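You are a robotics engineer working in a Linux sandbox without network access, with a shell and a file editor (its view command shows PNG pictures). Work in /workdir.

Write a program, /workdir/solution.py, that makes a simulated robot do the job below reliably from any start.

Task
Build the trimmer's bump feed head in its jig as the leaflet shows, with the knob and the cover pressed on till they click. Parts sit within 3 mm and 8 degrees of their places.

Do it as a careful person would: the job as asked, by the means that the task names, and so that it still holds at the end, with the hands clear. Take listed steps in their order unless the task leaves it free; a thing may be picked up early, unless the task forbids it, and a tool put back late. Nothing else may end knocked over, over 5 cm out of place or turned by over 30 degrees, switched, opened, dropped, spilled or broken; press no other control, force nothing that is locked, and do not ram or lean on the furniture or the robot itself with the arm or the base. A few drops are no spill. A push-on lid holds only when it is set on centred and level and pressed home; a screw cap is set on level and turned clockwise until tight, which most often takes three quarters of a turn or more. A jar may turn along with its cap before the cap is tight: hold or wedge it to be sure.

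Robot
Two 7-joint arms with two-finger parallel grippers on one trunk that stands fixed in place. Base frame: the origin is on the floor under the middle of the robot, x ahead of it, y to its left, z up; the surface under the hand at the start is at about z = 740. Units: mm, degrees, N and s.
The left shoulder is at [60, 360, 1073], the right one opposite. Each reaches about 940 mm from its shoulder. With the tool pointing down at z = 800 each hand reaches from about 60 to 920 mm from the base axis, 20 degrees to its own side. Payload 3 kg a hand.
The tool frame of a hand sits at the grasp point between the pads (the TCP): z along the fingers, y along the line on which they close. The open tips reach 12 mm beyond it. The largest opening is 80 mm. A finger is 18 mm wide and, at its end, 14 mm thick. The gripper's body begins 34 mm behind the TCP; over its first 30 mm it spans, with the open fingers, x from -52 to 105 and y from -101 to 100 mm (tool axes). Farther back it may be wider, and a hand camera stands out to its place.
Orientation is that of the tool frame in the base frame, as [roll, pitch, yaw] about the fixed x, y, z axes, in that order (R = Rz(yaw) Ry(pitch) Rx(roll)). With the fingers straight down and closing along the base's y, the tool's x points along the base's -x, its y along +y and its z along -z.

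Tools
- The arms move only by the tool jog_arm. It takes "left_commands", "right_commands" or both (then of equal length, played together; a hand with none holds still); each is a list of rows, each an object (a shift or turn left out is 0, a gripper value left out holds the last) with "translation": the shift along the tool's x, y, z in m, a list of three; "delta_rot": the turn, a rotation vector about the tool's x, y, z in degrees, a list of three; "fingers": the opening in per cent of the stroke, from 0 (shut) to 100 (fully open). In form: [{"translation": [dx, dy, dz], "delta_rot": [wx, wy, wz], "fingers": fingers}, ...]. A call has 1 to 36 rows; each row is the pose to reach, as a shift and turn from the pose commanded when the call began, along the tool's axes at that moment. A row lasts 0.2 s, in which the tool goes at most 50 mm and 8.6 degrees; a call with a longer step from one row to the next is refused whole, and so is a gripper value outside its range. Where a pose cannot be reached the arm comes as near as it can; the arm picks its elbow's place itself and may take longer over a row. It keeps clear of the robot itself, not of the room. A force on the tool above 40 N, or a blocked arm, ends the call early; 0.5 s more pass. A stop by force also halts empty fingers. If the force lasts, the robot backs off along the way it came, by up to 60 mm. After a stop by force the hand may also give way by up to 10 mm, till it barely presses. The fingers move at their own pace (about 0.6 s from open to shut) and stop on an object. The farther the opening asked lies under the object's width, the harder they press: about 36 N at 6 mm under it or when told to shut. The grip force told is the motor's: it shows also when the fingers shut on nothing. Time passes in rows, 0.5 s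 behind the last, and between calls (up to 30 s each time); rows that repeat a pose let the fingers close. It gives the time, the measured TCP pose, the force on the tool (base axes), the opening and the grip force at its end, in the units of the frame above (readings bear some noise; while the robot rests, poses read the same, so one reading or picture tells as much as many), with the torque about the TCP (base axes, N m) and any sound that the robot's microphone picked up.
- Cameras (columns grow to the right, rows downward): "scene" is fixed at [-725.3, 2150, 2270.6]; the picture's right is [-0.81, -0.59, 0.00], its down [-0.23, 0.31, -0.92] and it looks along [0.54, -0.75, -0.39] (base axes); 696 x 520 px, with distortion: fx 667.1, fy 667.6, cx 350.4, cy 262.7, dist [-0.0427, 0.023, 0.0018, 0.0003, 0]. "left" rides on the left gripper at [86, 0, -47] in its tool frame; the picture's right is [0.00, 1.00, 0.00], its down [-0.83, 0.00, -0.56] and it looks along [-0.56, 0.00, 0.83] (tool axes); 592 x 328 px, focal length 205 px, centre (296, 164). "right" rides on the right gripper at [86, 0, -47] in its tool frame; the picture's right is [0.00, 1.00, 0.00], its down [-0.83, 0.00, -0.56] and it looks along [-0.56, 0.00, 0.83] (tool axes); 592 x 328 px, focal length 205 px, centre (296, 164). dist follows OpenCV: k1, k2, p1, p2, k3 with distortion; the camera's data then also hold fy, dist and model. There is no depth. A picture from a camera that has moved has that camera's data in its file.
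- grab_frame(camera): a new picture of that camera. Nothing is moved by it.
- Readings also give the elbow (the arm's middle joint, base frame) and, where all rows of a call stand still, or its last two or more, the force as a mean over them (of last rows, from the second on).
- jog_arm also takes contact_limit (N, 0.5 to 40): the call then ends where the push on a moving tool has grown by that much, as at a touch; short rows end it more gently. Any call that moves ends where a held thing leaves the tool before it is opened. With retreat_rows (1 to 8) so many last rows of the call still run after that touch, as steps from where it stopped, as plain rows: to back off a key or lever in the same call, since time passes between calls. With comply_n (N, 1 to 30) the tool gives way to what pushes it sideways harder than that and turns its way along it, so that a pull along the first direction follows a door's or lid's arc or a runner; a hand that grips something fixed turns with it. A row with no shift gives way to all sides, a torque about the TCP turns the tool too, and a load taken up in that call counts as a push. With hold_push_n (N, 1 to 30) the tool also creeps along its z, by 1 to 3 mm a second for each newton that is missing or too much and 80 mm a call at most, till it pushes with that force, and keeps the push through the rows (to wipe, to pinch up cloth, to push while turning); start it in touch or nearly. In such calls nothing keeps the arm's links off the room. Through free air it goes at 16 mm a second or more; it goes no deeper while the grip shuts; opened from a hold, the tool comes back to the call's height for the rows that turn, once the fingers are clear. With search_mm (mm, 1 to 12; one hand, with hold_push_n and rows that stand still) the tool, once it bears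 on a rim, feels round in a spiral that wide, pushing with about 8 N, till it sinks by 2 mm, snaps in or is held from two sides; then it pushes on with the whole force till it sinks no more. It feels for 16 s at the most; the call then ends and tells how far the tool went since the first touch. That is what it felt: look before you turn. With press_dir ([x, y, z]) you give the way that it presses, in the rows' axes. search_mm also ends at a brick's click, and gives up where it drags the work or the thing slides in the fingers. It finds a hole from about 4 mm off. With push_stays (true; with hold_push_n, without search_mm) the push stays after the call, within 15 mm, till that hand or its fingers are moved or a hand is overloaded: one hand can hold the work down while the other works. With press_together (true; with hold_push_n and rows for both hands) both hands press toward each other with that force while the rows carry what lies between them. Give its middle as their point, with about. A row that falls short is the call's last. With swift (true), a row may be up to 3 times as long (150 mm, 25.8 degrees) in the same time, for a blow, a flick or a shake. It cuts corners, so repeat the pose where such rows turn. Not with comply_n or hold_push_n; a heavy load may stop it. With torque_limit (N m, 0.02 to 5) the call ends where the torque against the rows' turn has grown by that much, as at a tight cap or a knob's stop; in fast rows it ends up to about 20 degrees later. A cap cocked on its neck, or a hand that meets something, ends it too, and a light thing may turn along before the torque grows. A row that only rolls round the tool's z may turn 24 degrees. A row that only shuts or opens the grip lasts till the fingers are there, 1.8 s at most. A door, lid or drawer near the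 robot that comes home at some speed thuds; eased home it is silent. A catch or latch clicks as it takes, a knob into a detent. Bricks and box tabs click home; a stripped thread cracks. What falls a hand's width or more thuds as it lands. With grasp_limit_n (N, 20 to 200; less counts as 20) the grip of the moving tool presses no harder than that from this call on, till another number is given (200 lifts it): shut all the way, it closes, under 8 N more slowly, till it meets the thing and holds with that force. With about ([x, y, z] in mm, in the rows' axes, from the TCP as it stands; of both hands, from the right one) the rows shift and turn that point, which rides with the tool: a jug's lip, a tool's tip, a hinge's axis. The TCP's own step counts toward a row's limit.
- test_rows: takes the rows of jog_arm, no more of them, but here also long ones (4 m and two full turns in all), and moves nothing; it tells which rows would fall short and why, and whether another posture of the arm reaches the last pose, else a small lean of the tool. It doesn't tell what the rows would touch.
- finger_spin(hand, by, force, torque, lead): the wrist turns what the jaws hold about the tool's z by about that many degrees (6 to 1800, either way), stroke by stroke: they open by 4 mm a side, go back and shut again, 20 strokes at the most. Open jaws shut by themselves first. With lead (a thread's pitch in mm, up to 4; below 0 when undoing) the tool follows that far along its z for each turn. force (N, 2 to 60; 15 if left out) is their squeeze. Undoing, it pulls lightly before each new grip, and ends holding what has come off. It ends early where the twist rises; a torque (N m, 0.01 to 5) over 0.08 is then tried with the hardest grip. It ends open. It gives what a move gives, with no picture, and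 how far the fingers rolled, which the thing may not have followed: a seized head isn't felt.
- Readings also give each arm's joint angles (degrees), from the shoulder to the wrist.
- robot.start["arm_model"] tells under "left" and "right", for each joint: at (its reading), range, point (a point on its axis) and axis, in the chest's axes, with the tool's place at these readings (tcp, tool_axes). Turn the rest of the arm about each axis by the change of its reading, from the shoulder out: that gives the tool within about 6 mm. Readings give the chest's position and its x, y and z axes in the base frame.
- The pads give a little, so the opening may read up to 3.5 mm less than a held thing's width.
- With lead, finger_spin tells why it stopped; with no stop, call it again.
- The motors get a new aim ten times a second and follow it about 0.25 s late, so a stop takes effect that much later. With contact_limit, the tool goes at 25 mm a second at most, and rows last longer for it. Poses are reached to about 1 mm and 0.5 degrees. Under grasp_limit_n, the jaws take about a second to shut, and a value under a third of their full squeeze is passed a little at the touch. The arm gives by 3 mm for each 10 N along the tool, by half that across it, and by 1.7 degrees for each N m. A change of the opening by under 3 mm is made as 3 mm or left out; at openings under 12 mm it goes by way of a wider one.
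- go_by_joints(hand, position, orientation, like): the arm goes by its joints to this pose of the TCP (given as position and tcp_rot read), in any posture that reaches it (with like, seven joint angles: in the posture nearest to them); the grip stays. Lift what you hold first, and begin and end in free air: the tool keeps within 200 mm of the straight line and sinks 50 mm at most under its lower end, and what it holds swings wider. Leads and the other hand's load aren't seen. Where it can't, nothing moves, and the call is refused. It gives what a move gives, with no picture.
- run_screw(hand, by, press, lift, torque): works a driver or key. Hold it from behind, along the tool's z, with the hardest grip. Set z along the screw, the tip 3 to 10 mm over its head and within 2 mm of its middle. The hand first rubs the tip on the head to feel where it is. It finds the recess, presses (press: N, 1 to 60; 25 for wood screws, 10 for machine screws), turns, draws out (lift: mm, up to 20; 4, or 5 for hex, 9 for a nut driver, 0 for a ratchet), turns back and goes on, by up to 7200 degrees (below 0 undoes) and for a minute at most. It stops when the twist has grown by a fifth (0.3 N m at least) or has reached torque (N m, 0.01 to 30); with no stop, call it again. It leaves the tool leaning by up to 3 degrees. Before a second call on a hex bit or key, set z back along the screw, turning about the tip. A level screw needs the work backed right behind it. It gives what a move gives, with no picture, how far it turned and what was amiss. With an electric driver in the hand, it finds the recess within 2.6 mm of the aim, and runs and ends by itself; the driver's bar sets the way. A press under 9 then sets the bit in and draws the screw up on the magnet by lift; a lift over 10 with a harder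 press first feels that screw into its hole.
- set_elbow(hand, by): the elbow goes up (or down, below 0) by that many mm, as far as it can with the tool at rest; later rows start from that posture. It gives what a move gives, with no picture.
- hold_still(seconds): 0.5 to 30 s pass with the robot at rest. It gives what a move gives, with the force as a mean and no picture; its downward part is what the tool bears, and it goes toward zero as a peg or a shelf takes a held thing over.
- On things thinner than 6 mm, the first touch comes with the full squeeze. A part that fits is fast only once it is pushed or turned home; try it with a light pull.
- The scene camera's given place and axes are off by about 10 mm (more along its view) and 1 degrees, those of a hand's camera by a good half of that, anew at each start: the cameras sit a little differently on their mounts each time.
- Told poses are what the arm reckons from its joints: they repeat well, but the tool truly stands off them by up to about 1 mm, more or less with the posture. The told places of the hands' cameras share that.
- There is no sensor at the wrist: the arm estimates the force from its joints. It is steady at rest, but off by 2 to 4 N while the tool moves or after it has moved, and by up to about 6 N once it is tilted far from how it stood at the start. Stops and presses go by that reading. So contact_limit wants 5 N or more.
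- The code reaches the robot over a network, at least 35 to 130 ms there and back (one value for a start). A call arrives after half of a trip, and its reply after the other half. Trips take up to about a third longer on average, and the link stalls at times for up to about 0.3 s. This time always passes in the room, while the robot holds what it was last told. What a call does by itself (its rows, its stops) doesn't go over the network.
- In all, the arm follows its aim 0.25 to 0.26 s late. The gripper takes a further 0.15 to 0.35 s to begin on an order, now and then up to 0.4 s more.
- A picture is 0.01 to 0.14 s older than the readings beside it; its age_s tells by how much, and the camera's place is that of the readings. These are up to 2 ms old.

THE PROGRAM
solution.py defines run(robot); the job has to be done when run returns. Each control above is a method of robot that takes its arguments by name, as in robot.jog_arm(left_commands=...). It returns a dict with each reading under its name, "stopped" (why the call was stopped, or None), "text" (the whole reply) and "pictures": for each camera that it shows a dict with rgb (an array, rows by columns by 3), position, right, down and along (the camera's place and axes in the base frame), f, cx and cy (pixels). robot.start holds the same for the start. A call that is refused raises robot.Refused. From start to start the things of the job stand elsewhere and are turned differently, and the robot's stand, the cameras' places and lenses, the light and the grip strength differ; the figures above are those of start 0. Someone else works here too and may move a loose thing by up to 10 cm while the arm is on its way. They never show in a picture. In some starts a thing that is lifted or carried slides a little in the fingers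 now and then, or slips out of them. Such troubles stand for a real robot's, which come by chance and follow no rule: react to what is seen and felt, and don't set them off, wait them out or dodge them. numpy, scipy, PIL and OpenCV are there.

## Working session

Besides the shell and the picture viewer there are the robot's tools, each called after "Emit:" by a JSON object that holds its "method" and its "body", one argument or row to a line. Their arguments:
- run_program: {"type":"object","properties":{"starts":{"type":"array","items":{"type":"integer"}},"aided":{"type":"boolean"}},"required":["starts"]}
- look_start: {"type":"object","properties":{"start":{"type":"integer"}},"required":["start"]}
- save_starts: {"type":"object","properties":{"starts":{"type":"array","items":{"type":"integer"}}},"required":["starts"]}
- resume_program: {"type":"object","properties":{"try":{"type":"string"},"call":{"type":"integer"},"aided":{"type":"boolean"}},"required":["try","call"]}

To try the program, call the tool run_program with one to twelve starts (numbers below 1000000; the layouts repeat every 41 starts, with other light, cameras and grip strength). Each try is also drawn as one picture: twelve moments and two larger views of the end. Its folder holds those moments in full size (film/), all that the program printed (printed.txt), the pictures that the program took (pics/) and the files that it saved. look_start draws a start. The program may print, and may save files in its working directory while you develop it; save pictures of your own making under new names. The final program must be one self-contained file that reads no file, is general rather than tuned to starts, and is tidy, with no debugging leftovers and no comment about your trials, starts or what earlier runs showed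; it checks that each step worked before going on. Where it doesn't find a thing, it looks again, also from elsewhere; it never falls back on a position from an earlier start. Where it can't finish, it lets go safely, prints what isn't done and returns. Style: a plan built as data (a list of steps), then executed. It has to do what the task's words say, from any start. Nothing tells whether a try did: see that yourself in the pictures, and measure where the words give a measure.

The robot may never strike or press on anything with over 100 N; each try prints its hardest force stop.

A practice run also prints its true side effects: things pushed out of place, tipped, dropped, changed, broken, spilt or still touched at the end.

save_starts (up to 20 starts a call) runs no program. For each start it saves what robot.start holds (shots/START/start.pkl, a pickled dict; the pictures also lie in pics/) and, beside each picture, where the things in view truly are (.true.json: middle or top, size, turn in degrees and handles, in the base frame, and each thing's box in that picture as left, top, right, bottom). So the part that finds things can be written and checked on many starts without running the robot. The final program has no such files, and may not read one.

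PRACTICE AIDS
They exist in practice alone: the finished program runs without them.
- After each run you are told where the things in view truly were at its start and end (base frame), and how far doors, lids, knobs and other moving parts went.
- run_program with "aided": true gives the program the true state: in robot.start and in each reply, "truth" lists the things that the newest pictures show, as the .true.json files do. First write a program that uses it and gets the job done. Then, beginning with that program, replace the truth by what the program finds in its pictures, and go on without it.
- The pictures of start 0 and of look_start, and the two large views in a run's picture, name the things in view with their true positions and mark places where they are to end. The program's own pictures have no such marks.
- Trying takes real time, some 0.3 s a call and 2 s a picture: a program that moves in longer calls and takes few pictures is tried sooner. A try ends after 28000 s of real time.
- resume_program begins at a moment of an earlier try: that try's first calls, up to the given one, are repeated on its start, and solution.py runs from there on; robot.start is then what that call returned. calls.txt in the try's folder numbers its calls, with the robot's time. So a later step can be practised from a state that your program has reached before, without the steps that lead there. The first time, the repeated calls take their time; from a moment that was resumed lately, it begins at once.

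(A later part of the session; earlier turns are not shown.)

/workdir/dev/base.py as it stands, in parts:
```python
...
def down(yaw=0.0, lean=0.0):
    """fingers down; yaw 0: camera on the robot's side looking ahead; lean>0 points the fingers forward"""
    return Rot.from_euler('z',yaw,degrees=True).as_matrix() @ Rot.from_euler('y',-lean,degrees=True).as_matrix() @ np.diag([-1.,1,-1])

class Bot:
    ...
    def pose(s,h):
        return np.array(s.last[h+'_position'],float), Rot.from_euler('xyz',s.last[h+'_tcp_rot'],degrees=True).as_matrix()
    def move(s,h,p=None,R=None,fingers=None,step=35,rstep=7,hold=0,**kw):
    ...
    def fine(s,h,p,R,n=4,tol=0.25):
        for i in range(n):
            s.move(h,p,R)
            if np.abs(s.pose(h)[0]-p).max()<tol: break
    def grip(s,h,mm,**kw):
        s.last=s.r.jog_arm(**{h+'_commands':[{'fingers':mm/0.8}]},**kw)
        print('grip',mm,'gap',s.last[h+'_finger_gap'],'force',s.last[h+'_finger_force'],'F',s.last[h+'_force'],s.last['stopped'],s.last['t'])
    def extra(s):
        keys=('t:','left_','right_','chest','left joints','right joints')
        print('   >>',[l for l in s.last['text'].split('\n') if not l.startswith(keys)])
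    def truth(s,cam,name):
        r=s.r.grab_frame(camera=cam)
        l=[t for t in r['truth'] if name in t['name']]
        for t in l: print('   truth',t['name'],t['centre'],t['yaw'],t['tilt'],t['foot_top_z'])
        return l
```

View /tmp/m1.png

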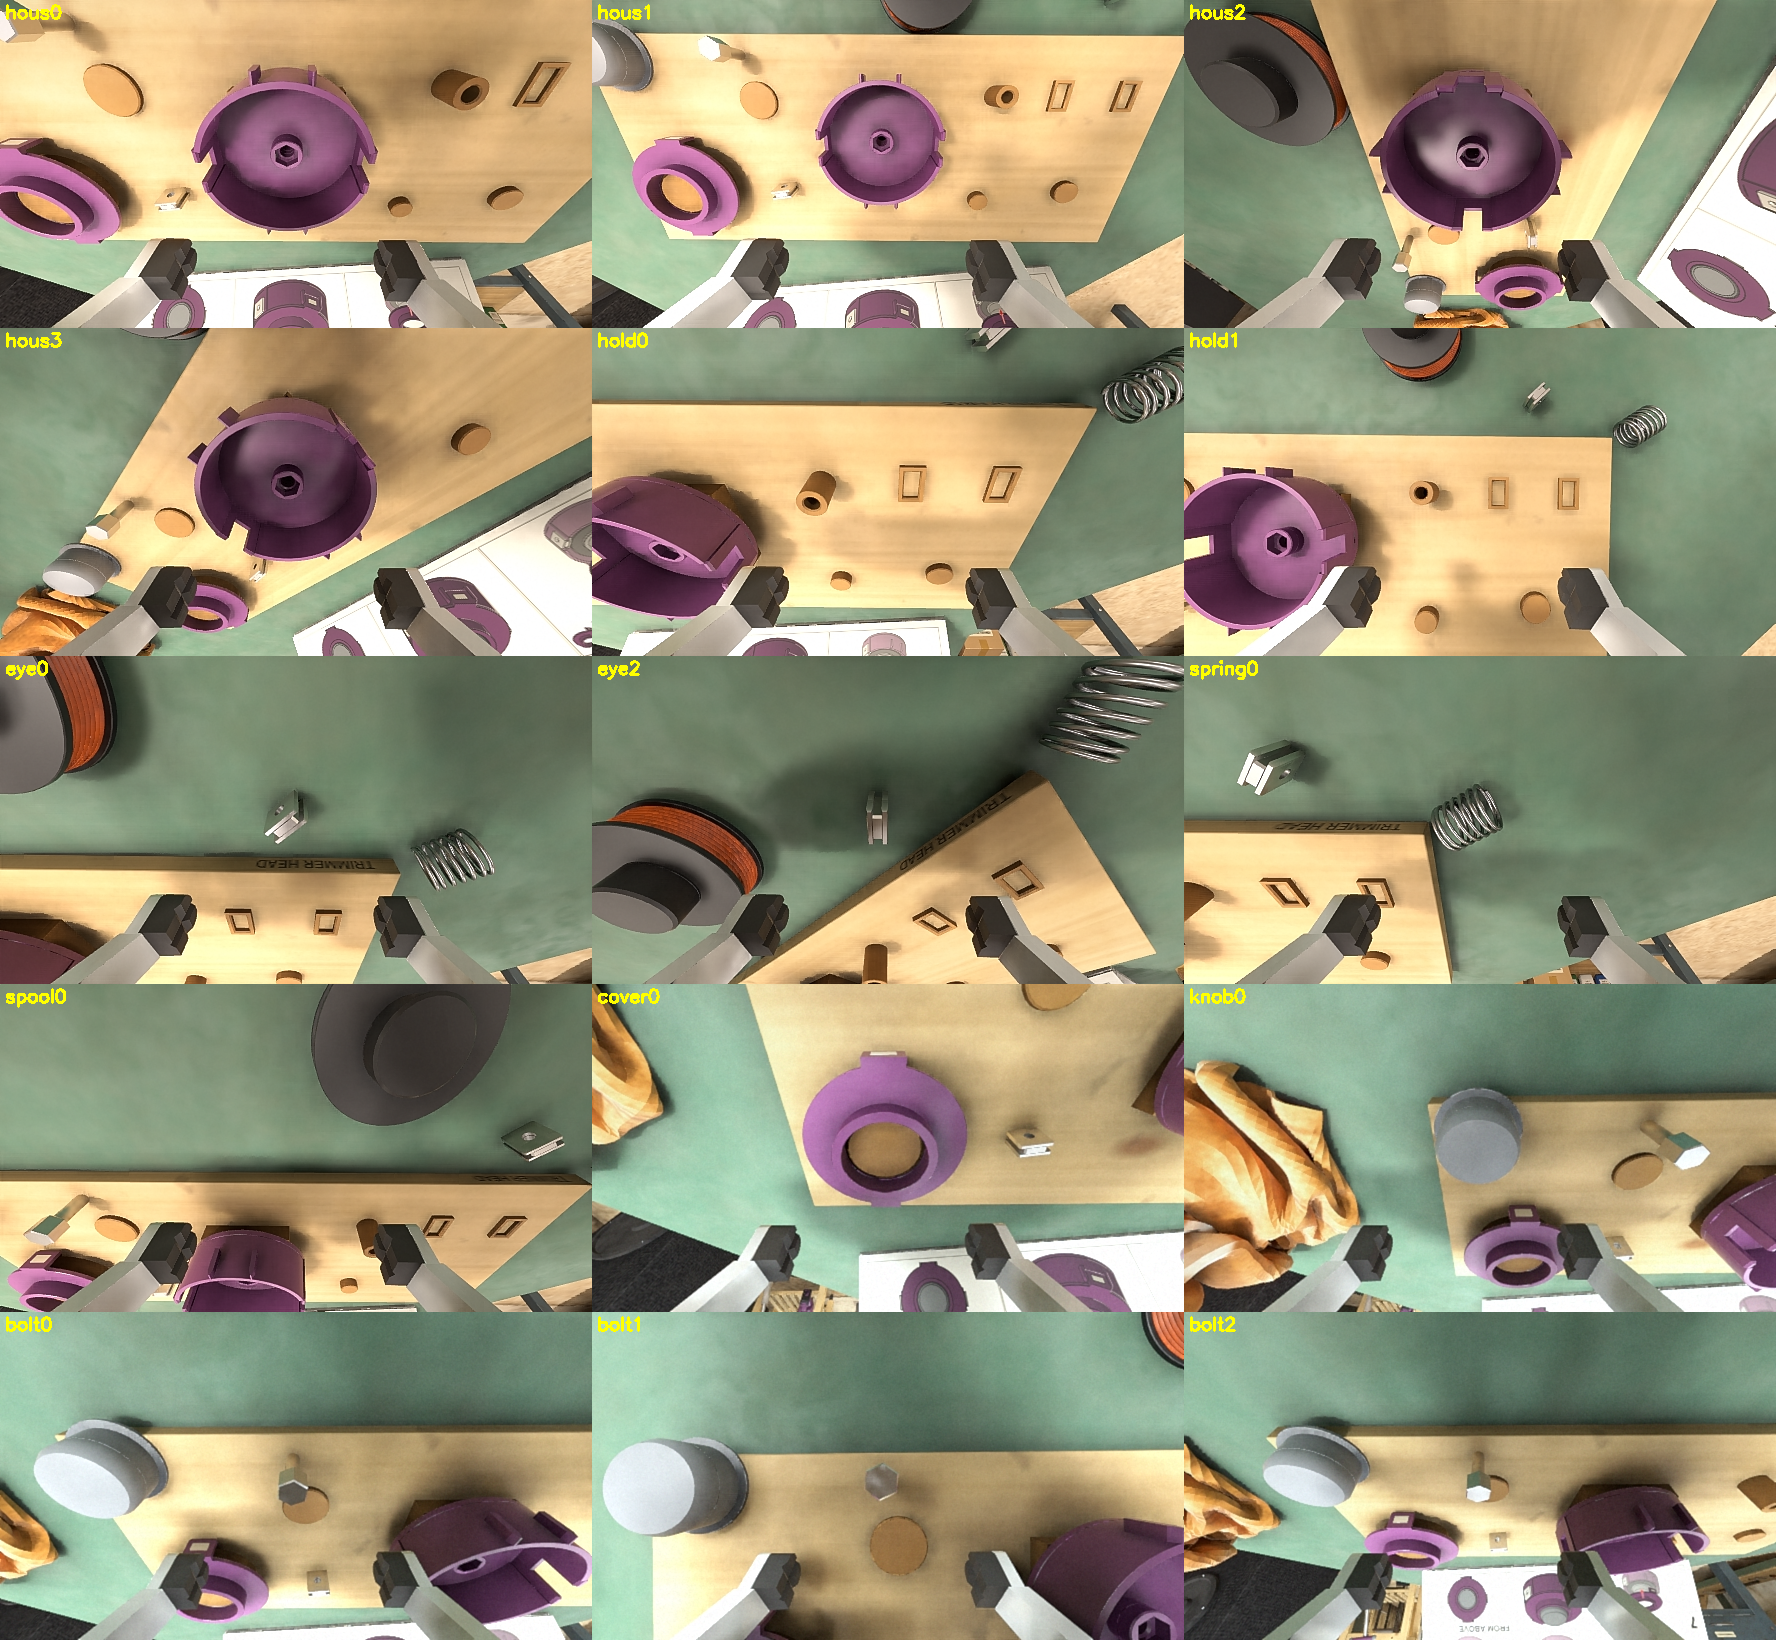

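View /tmp/m2.png

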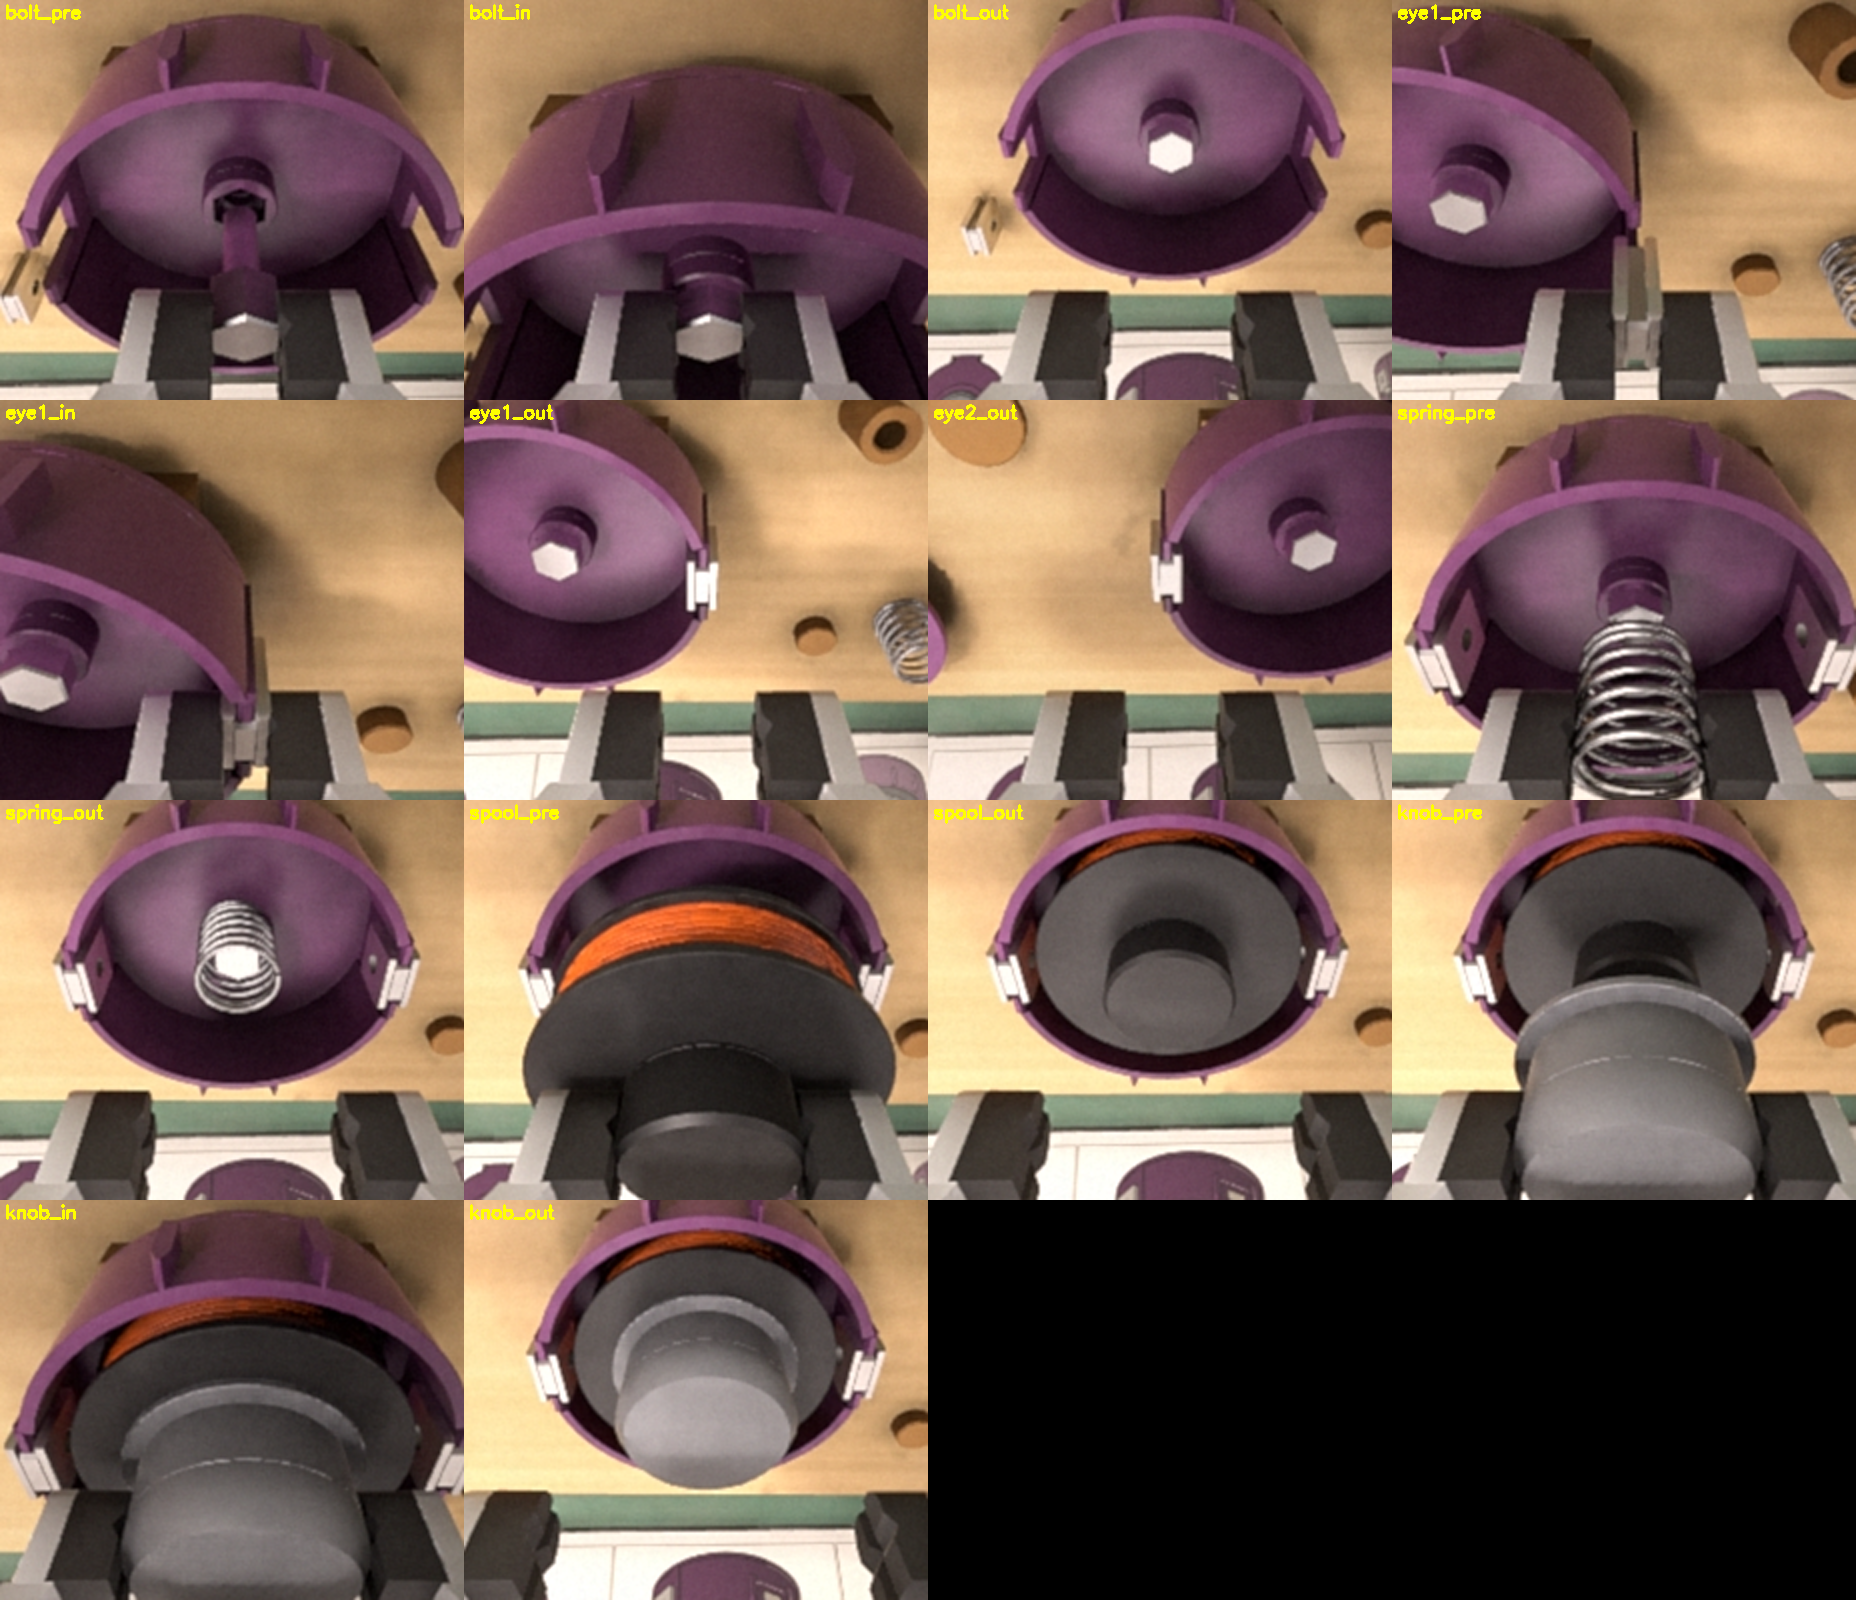

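```bash
cd /workdir; tail -60 runs/008_start26/solution.py; sed -n 80,200p runs/008_start26/printed.txt | cut -c1-220
```

```text
            row={'translation':list(d*i/n/1000),'delta_rot':list(w*i/n)}
            if fingers is not None: row['fingers']=fingers
            rows.append(row)
        s.last=s.r.jog_arm(**{h+'_commands':rows},**kw)
        p1,R1=s.pose(h)
        print('move',h,np.round(p,1),'err',np.round(p1-p,1),np.round(Rot.from_matrix(R.T@R1).as_rotvec(degrees=True),1),'F',s.last[h+'_force'],'gap',s.last[h+'_finger_gap'],s.last['stopped'],'t',s.last['t'])
        return s.last
    def snap(s,h,name):
        r=s.r.grab_frame(camera=h)
        pic=dict(r['pictures'][h]); pic['truth']=r.get('truth'); 
        if h!='scene': pic['tcp']=s.pose(h)
        pic={k:pic[k] for k in pic}
        pickle.dump(pic,open(f'v_{name}.pkl','wb'))
        cv2.imwrite(f'v_{name}.png',np.asarray(pic['rgb'])[:,:,::-1])
        return pic
    def cam_to(s,h,target,dist,R):
        """put the camera's axis through target"""
        c=np.array([86,0,-47.]); a=np.array([-0.5635,0,0.8262])
        return s.move(h,np.array(target)-R@(c+a*dist),R)
    def fine(s,h,p,R,n=4,tol=0.25):
        for i in range(n):
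            s.move(h,p,R)
            if np.abs(s.pose(h)[0]-p).max()<tol: break
    def grip(s,h,mm,**kw):
        s.last=s.r.jog_arm(**{h+'_commands':[{'fingers':mm/0.8}]},**kw)
        print('grip',mm,'gap',s.last[h+'_finger_gap'],'force',s.last[h+'_finger_force'],'F',s.last[h+'_force'],s.last['stopped'],s.last['t'])
    def extra(s):
        keys=('t:','left_','right_','chest','left joints','right joints')
        print('   >>',[l for l in s.last['text'].split('\n') if not l.startswith(keys)])
    def truth(s,cam,name):
        r=s.r.grab_frame(camera=cam)
        l=[t for t in r['truth'] if name in t['name']]
        for t in l: print('   truth',t['name'],t['centre'],t['yaw'],t['tilt'],t['foot_top_z'])
        return l
def run(robot):
    b=Bot(robot); h='left'; H=np.array([695,30,0.])
    b.move('right',[470,-400,1100],down(0))
    def pick(xy,z,yaw,op,lim=None):
        p,R=b.pose(h); b.move(h,[p[0],p[1],870])
        b.move(h,[*xy,870],down(yaw),fingers=op/0.8); b.fine(h,[*xy,z],down(yaw))
        b.grip(h,0,**({'grasp_limit_n':lim} if lim else {})); b.move(h,[*xy,870],down(yaw),step=20)
    def put(xy,z0,z1,yaw,name,op,push=10):
        b.move(h,[*xy,870],down(yaw)); b.fine(h,[*xy,z0],down(yaw)); b.snap(h,name+'_pre'); b.truth(h,name[:3])
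        b.move(h,[*xy,z1],down(yaw),step=2,contact_limit=push); b.extra(); b.snap(h,name+'_in'); b.truth(h,name[:3])
        b.grip(h,op); b.move(h,[*xy,850],down(yaw),step=15); b.snap(h,name+'_out'); b.truth(h,name[:3])
    r=robot.test_rows(left_commands=[{'translation':[-0.2,0,0.1]},{'translation':[-0.45,-0.3,0.2]},{'translation':[0,0,0],'delta_rot':[0,0,170]},{'translation':[0,0,0],'delta_rot':[0,0,290]}]); print(r)
    # bolt yaw -63: flats along its x -> closing axis at -63 (mod 60): tool yaw = -63-90 mod 60 = 27
    pick([626,106],792,27,30,30)
    put(H[:2],820,788,0,'bolt',24)
    pick([576,113],763,-146+90,26,30)
    put(H[:2]+[0,44],826,800,0,'eye1',18)
    pick([752,-48],777,88-90,26,30)
    put(H[:2]+[0,-44],826,800,0,'eye2',18)
    pick([752,162],780,0,45,20)
    put(H[:2],820,793,0,'spring',36)
    pick([568,207],777,0,55,40)
    put(H[:2],845,795,0,'spool',50)
    h='left'
    pick([573,-67],763,0,65,40)
    put(H[:2],850,800,0,'knob',60,30)
   >> []
   truth bump spring [695.0, 30.0, 783.0] 101.0 0 [770.0, 796.0]
grip 36 gap 35.6 force 0.1 F [1.7, -0.6, 1.7] None 86.1
move left [695.  30. 850.] err [-0.1  0.8 -3.4] [ 0.   0.2 -0.1] F [1.2, -0.9, 1.0] gap 35.6 None t 87.5
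   truth bump spring [695.0, 30.0, 783.0] 101.0 0 [770.0, 796.0]
move left [694.9  30.8 870. ] err [-0.2 -0.1 -0.3] [-0.1 -0.  -0. ] F [-0.5, -1.9, -1.3] gap 35.6 None t 88.6
move left [568. 207. 870.] err [ 1.2 -0.6  0.2] [-0.1  0.2 -0.1] F [0.8, -0.2, -0.7] gap 54.5 None t 91.3
move left [568. 207. 777.] err [-0.2  0.7 -0.2] [ 0.4 -0.1  0.4] F [0.9, 0.5, 0.9] gap 54.5 None t 93.3
move left [568. 207. 777.] err [ 0.3  0.1 -0.2] [-0.1  0.2 -0.1] F [1.2, 0.1, -0.2] gap 54.5 None t 94.1
move left [568. 207. 777.] err [-0.6 -0.2  0.8] [-0.3 -0.3 -0.1] F [1.6, -0.1, 0.1] gap 54.5 None t 95.0
move left [568. 207. 777.] err [ 0.2  0.  -0.5] [ 0.4 -0.1 -0.1] F [1.9, -0.5, 1.2] gap 54.5 None t 95.8
grip 0 gap 32.6 force 34.4 F [1.6, -0.6, 0.6] None 97.5
move left [568. 207. 870.] err [ 0.2 -0.4  0.9] [-0.   0.1  0.3] F [0.1, -1.2, -2.1] gap 32.6 None t 99.1
move left [695.  30. 870.] err [ 0.6  0.3 -1. ] [-0.5 -0.1 -0.2] F [-0.5, -0.8, -1.3] gap 32.6 None t 101.2
move left [695.  30. 845.] err [-0.5 -0.1  0.4] [ 0.3 -0.  -0.2] F [0.7, -1.5, 0.7] gap 32.6 None t 102.1
move left [695.  30. 845.] err [-0.1 -0.7 -0.6] [0.3 0.  0.3] F [0.6, -1.5, 0.3] gap 32.6 None t 102.9
move left [695.  30. 845.] err [0.5 0.6 0.2] [-0.2  0.3  0. ] F [0.9, -1.5, -0.4] gap 32.6 None t 103.7
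move left [695.  30. 845.] err [-0.3 -0.4 -0.5] [-0.  -0.2 -0.2] F [1.5, -0.3, -0.1] gap 32.6 None t 104.6
   truth wound line spool [695.0, 30.0, 826.0] 33.0 0 [807.0, 845.0]
move left [695.  30. 795.] err [ 0.1 -1.  15. ] [-0.  -0.1 -0.1] F [1.1, -1.5, 2.1] gap 32.6 stopped in row 21 (left hand): the force on the tool changed by as much as was asked; the commanded pose now lies on the row's 
   >> ["stopped in row 21 (left hand): the force on the tool changed by as much as was asked; the commanded pose now lies on the row's line, as far along as the tool got"]
   truth wound line spool [695.0, 29.0, 792.0] 33.0 0 [773.0, 811.0]
grip 50 gap 49.7 force 0.1 F [1.3, -1.1, 1.2] None 111.3
move left [695.  30. 850.] err [ 0.3  0.4 -0.2] [ 0.  -0.2  0.3] F [1.2, -0.8, -0.5] gap 49.7 None t 112.5
   truth wound line spool [694.0, 30.0, 792.0] 33.0 0 [773.0, 810.0]
move left [695.3  30.4 870. ] err [ 0.1 -0.8  0. ] [-0.   0.1  0. ] F [0.8, -0.1, -1.5] gap 49.7 None t 113.6
move left [573. -67. 870.] err [0.1 0.4 0.5] [-0.2  0.3  0.2] F [2.6, -1.9, 1.2] gap 64.6 None t 115.2
move left [573. -67. 763.] err [ 0.3 -0.4 -0.7] [-0.1  0.  -0.3] F [1.4, 0.2, 1.5] gap 64.6 None t 116.6
move left [573. -67. 763.] err [0.7 0.  0.7] [ 0.4 -0.3  0.2] F [1.5, 0.2, 0.9] gap 64.6 None t 117.4
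move left [573. -67. 763.] err [-0.7  0.3  0.1] [-0.1 -0.   0.2] F [1.3, -0.7, 1.0] gap 64.6 None t 118.2
move left [573. -67. 763.] err [-0.3 -0.5  0.1] [-0.1  0.  -0.3] F [1.1, -0.7, 0.4] gap 64.6 None t 119.1
grip 0 gap 42.5 force 34.0 F [1.0, -0.7, 0.6] None 120.8
move left [573. -67. 870.] err [ 0.   0.2 -0.4] [0.1 0.2 0.2] F [1.4, -1.0, -0.3] gap 42.5 None t 122.6
move left [695.  30. 870.] err [ 0.2  0.7 -0.3] [-0.2 -0.2 -0.3] F [1.0, -0.1, 0.2] gap 42.5 None t 124.4
move left [695.  30. 850.] err [ 0.1 -0.9  0.1] [0.1 0.2 0.2] F [1.2, -0.6, 0.7] gap 42.5 None t 125.4
move left [695.  30. 850.] err [0.  0.7 0.1] [0.1 0.3 0.2] F [0.6, -1.3, 0.7] gap 42.5 None t 126.2
move left [695.  30. 850.] err [ 0.  -0.5 -0.2] [-0.2 -0.2 -0.3] F [0.6, -0.2, 0.5] gap 42.5 None t 127.0
move left [695.  30. 850.] err [ 0.  -0.4 -0.3] [-0.2 -0.2 -0.3] F [0.6, -0.2, 0.6] gap 42.5 None t 127.8
   truth bump knob [695.0, 29.0, 840.0] 13.0 0 [827.0, 854.0]
move left [695.  30. 800.] err [ 1.4 -0.2 18.1] [ 0.  -0.3  0.1] F [1.3, -0.2, 2.6] gap 42.5 stopped in row 25 (left hand): the force on the tool changed by as much as was asked; the commanded pose now lies on the row's 
   >> ['heard: snap', "stopped in row 25 (left hand): the force on the tool changed by as much as was asked; the commanded pose now lies on the row's line, as far along as the tool got"]
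   truth bump knob [697.0, 30.0, 809.0] 12.0 1 [795.0, 823.0]
grip 60 gap 60.5 force 0.0 F [0.6, -1.1, 0.7] None 135.3
move left [695.  30. 850.] err [-0.3  0.1  0.2] [0.3 0.1 0.1] F [2.3, -1.2, 0.2] gap 60.5 None t 136.6
   truth bump knob [695.0, 30.0, 809.0] 12.0 0 [795.0, 822.0]
```

```bash
cd /workdir; cp dev/base.py solution.py; cat >> solution.py <<'EOF'
def run(robot):
    b=Bot(robot); h='left'; H=np.array([695,30,0.])
    import builtins
    b.move('right',[470,-400,1100],down(0))
    def pick(xy,z,yaw,op,lim=None):
        p,R=b.pose(h); b.move(h,[p[0],p[1],870])
        b.move(h,[*xy,870],down(yaw),fingers=op/0.8); b.fine(h,[*xy,z],down(yaw),n=2)
        b.grip(h,0,**({'grasp_limit_n':lim} if lim else {})); b.move(h,[*xy,870],down(yaw),step=20)
    def put(xy,z0,z1,yaw,name,op,offs,push=8):
        b.move(h,[*xy,870],down(yaw))
        for o in offs:
            print('=== ',name,o)
            q=xy+np.array(o[:2]); R=down(yaw+o[2])
            b.fine(h,[*q,z0],R,n=2)
            b.move(h,[*q,z1-3],R,step=2,contact_limit=push); b.truth(h,name)
            if b.pose(h)[0][2]>z1+2:
                b.last=robot.jog_arm(**{h+'_commands':[{}]*3},hold_push_n=10,search_mm=4); b.extra()
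                print('   SEARCH ->',np.round(b.pose(h)[0]-[*xy,z1],1),b.last[h+'_force'],b.last['t']); b.truth(h,name)
                if b.pose(h)[0][2]>z1+2:
                    p=b.pose(h)[0]; b.move(h,[p[0],p[1],z1-3],R,step=2,contact_limit=push); b.truth(h,name)
            if o is not offs[-1]:
                p=b.pose(h)[0]; b.move(h,[p[0],p[1],z0],R,step=5)
        b.grip(h,op); b.move(h,[*b.pose(h)[0][:2],850],down(yaw),step=15); b.truth(h,name); b.truth(h,'housing')
    pick([626,106],792,27,30,30)
    put(H[:2],820,793,0,'bolt',24,[(1,0,0),(2,0,0),(0,2,0),(-3,0,0),(0,0,6),(0,0,12),(0,0,0)])
    pick([576,113],763,-146+90,26,30)
    put(H[:2]+[0,44],826,803,0,'eye',18,[(1,0,0),(2,0,0),(0,1,0),(0,2,0),(-3,-1,0),(0,0,6),(0,0,0)])
    pick([752,-48],777,88-90,26,30)
    put(H[:2]+[0,-44],826,803,0,'eye',18,[(0,0,0)])
    pick([752,162],780,0,45,20)
    put(H[:2],820,796,0,'spring',36,[(1.5,0,0),(3,0,0),(0,3,0),(0,0,0)])
    pick([568,207],777,0,55,40)
    put(H[:2],845,810,0,'spool',50,[(2,0,0),(0,3,0),(0,0,0)])
    pick([573,-67],763,0,65,40)
    put(H[:2],850,818,0,'knob',60,[(2,0,0),(0,3,0),(0,0,0)])
EOF
```

```text
(no output)
```

Emit:
{"method": "run_program", "body": {
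  "starts": [26],
  "aided": true
}}

```text
start 26: the program ran to its end; ended at 361 s after 235 calls; force stops 0; side effects: none; picture: runs/012_start26/film.png
truly, at the start (base frame, mm): arbor bolt middle [626.0, 106.0, 770.0], turned -63.0 degrees; line eyelet middle [752.0, -48.0, 763.0], turned 88.0 degrees; line eyelet middle [576.0, 113.0, 749.0], turned -146.0 degrees; bump spring middle [752.0, 162.0, 767.0], turned 101.0 degrees; wound line spool middle [568.0, 207.0, 758.0], turned 33.0 degrees; bump knob middle [573.0, -67.0, 753.0], turned 13.0 degrees; trimmer head cover middle [745.0, -150.0, 769.0], turned -90.0 degrees; orange t-shirt middle [684.0, -372.0, 777.0], its own corners (two of the hem, then the upper outer ends) [[613.0, -371.0, 741.0], [683.0, -358.0, 742.0], [736.0, -461.0, 741.0], [635.0, -298.0, 742.0]], the middle of its top edge [773.0, -383.0, 745.0], 18% lying open; trimmer head housing middle [695.0, 30.0, 776.0], turned -90.0 degrees; trimmer head kit board middle [715.0, 30.0, 758.0], turned -90.0 degrees
truly, at the end (base frame, mm): line eyelet middle [697.0, -21.0, 764.0], turned 88.0 degrees; line eyelet middle [695.0, 77.0, 789.0], turned -89.0 degrees; wound line spool middle [695.0, 32.0, 792.0], turned 35.0 degrees; bump knob middle [695.0, 31.0, 810.0], turned 13.0 degrees; trimmer head cover middle [747.0, -146.0, 769.0], turned -89.0 degrees; trimmer head housing middle [695.0, 33.0, 776.0], turned -89.0 degrees; trimmer head kit board middle [715.0, 34.0, 758.0], turned -89.0 degrees; bump feed head leaflet middle [962.0, 47.0, 873.0], turned -88.0 degrees; orange t-shirt middle [684.0, -372.0, 777.0], its own corners (two of the hem, then the upper outer ends) [[613.0, -371.0, 741.0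], [683.0, -358.0, 742.0], [736.0, -461.0, 741.0], [635.0, -298.0, 742.0]], the middle of its top edge [773.0, -383.0, 745.0], 18% lying open
9, 1.4] gap 42.3 stopped in row 13 (left hand): the force on the tool changed by as much as was asked; the commanded pose now lies on the row's line, as far along as the tool got t 335.6
   truth bump knob [697.0, 31.0, 822.0] 12.0 0 [808.0, 836.0]
   >> ['the left tool went since the first touch: [-0.8, 0.3, -12.0]', 'stopped in row 3 (left hand): it sank and bears again, or is held from two sides; the commanded pose is now the measured one']
   SEARCH -> [1.3 1.4 0.3] [-0.8, -1.0, 1.1] 338.4
   truth bump knob [696.0, 31.0, 810.0] 12.0 0 [796.0, 824.0]
move left [696.3  31.4 850. ] err [-0.3  0.1 -0.2] [-0.3 -0.   0.3] F [0.9, 0.4, -1.0] gap 42.3 None t 340.5
===  knob (0, 3, 0)
move left [695.  33. 850.] err [ 0.7  0.3 -0.4] [ 0.4  0.2 -0.3] F [1.1, -0.4, -0.3] gap 42.3 None t 341.3
move left [695.  33. 850.] err [-0.4 -0.7  0.8] [ 0.1 -0.2 -0.3] F [1.1, 0.0, 0.0] gap 42.3 None t 342.1
move left [695.  33. 815.] err [0.1 0.  3.4] [-0.1 -0.2  0.2] F [0.9, 0.1, 1.7] gap 42.3 stopped in row 18 (left hand): the force on the tool changed by as much as was asked; the commanded pose now lies on the row's line, as far along as the tool got t 346.8
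   truth bump knob [695.0, 33.0, 810.0] 12.0 0 [796.0, 823.0]
move left [695.1  33.  850. ] err [ 0.3  0.6 -0.2] [0.1 0.2 0.2] F [0.7, -0.7, -0.3] gap 42.3 None t 348.9
===  knob (0, 0, 0)
move left [695.  30. 850.] err [-0.3 -0.4 -0.2] [-0.2 -0.2 -0.3] F [0.9, -0.7, 0.6] gap 42.1 None t 349.8
move left [695.  30. 850.] err [-0.1 -0.3 -0.3] [0.1 0.2 0.2] F [0.5, -1.6, 0.1] gap 42.1 None t 350.6
move left [695.  30. 815.] err [ 0.7  0.2 17.1] [0.1 0.2 0.2] F [0.3, -1.2, 2.2] gap 42.1 stopped in row 13 (left hand): the force on the tool changed by as much as was asked; the commanded pose now lies on the row's line, as far along as the tool got t 353.9
   truth bump knob [696.0, 30.0, 824.0] 12.0 0 [810.0, 837.0]
   >> ['the left tool went since the first touch: [-0.7, 1.2, -13.6]', 'stopped in row 3 (left hand): it sank and bears again, or is held from two sides; the commanded pose is now the measured one']
   SEARCH -> [-0.1  1.4  0.4] [-1.0, -0.9, 1.9] 358.2
   truth bump knob [695.0, 31.0, 810.0] 13.0 0 [796.0, 824.0]
grip 60 gap 60.3 force 0.1 F [-0.8, -1.0, 0.8] None 359.6
move left [694.9  31.4 850. ] err [-0.5  0.1 -0.4] [ 0.1 -0.3  0.2] F [1.1, -0.9, -0.1] gap 60.3 None t 360.8
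   truth bump knob [695.0, 31.0, 810.0] 13.0 0 [796.0, 823.0]
   truth trimmer head housing [695.0, 33.0, 776.0] -89.0 0 [754.0, 798.0]
```

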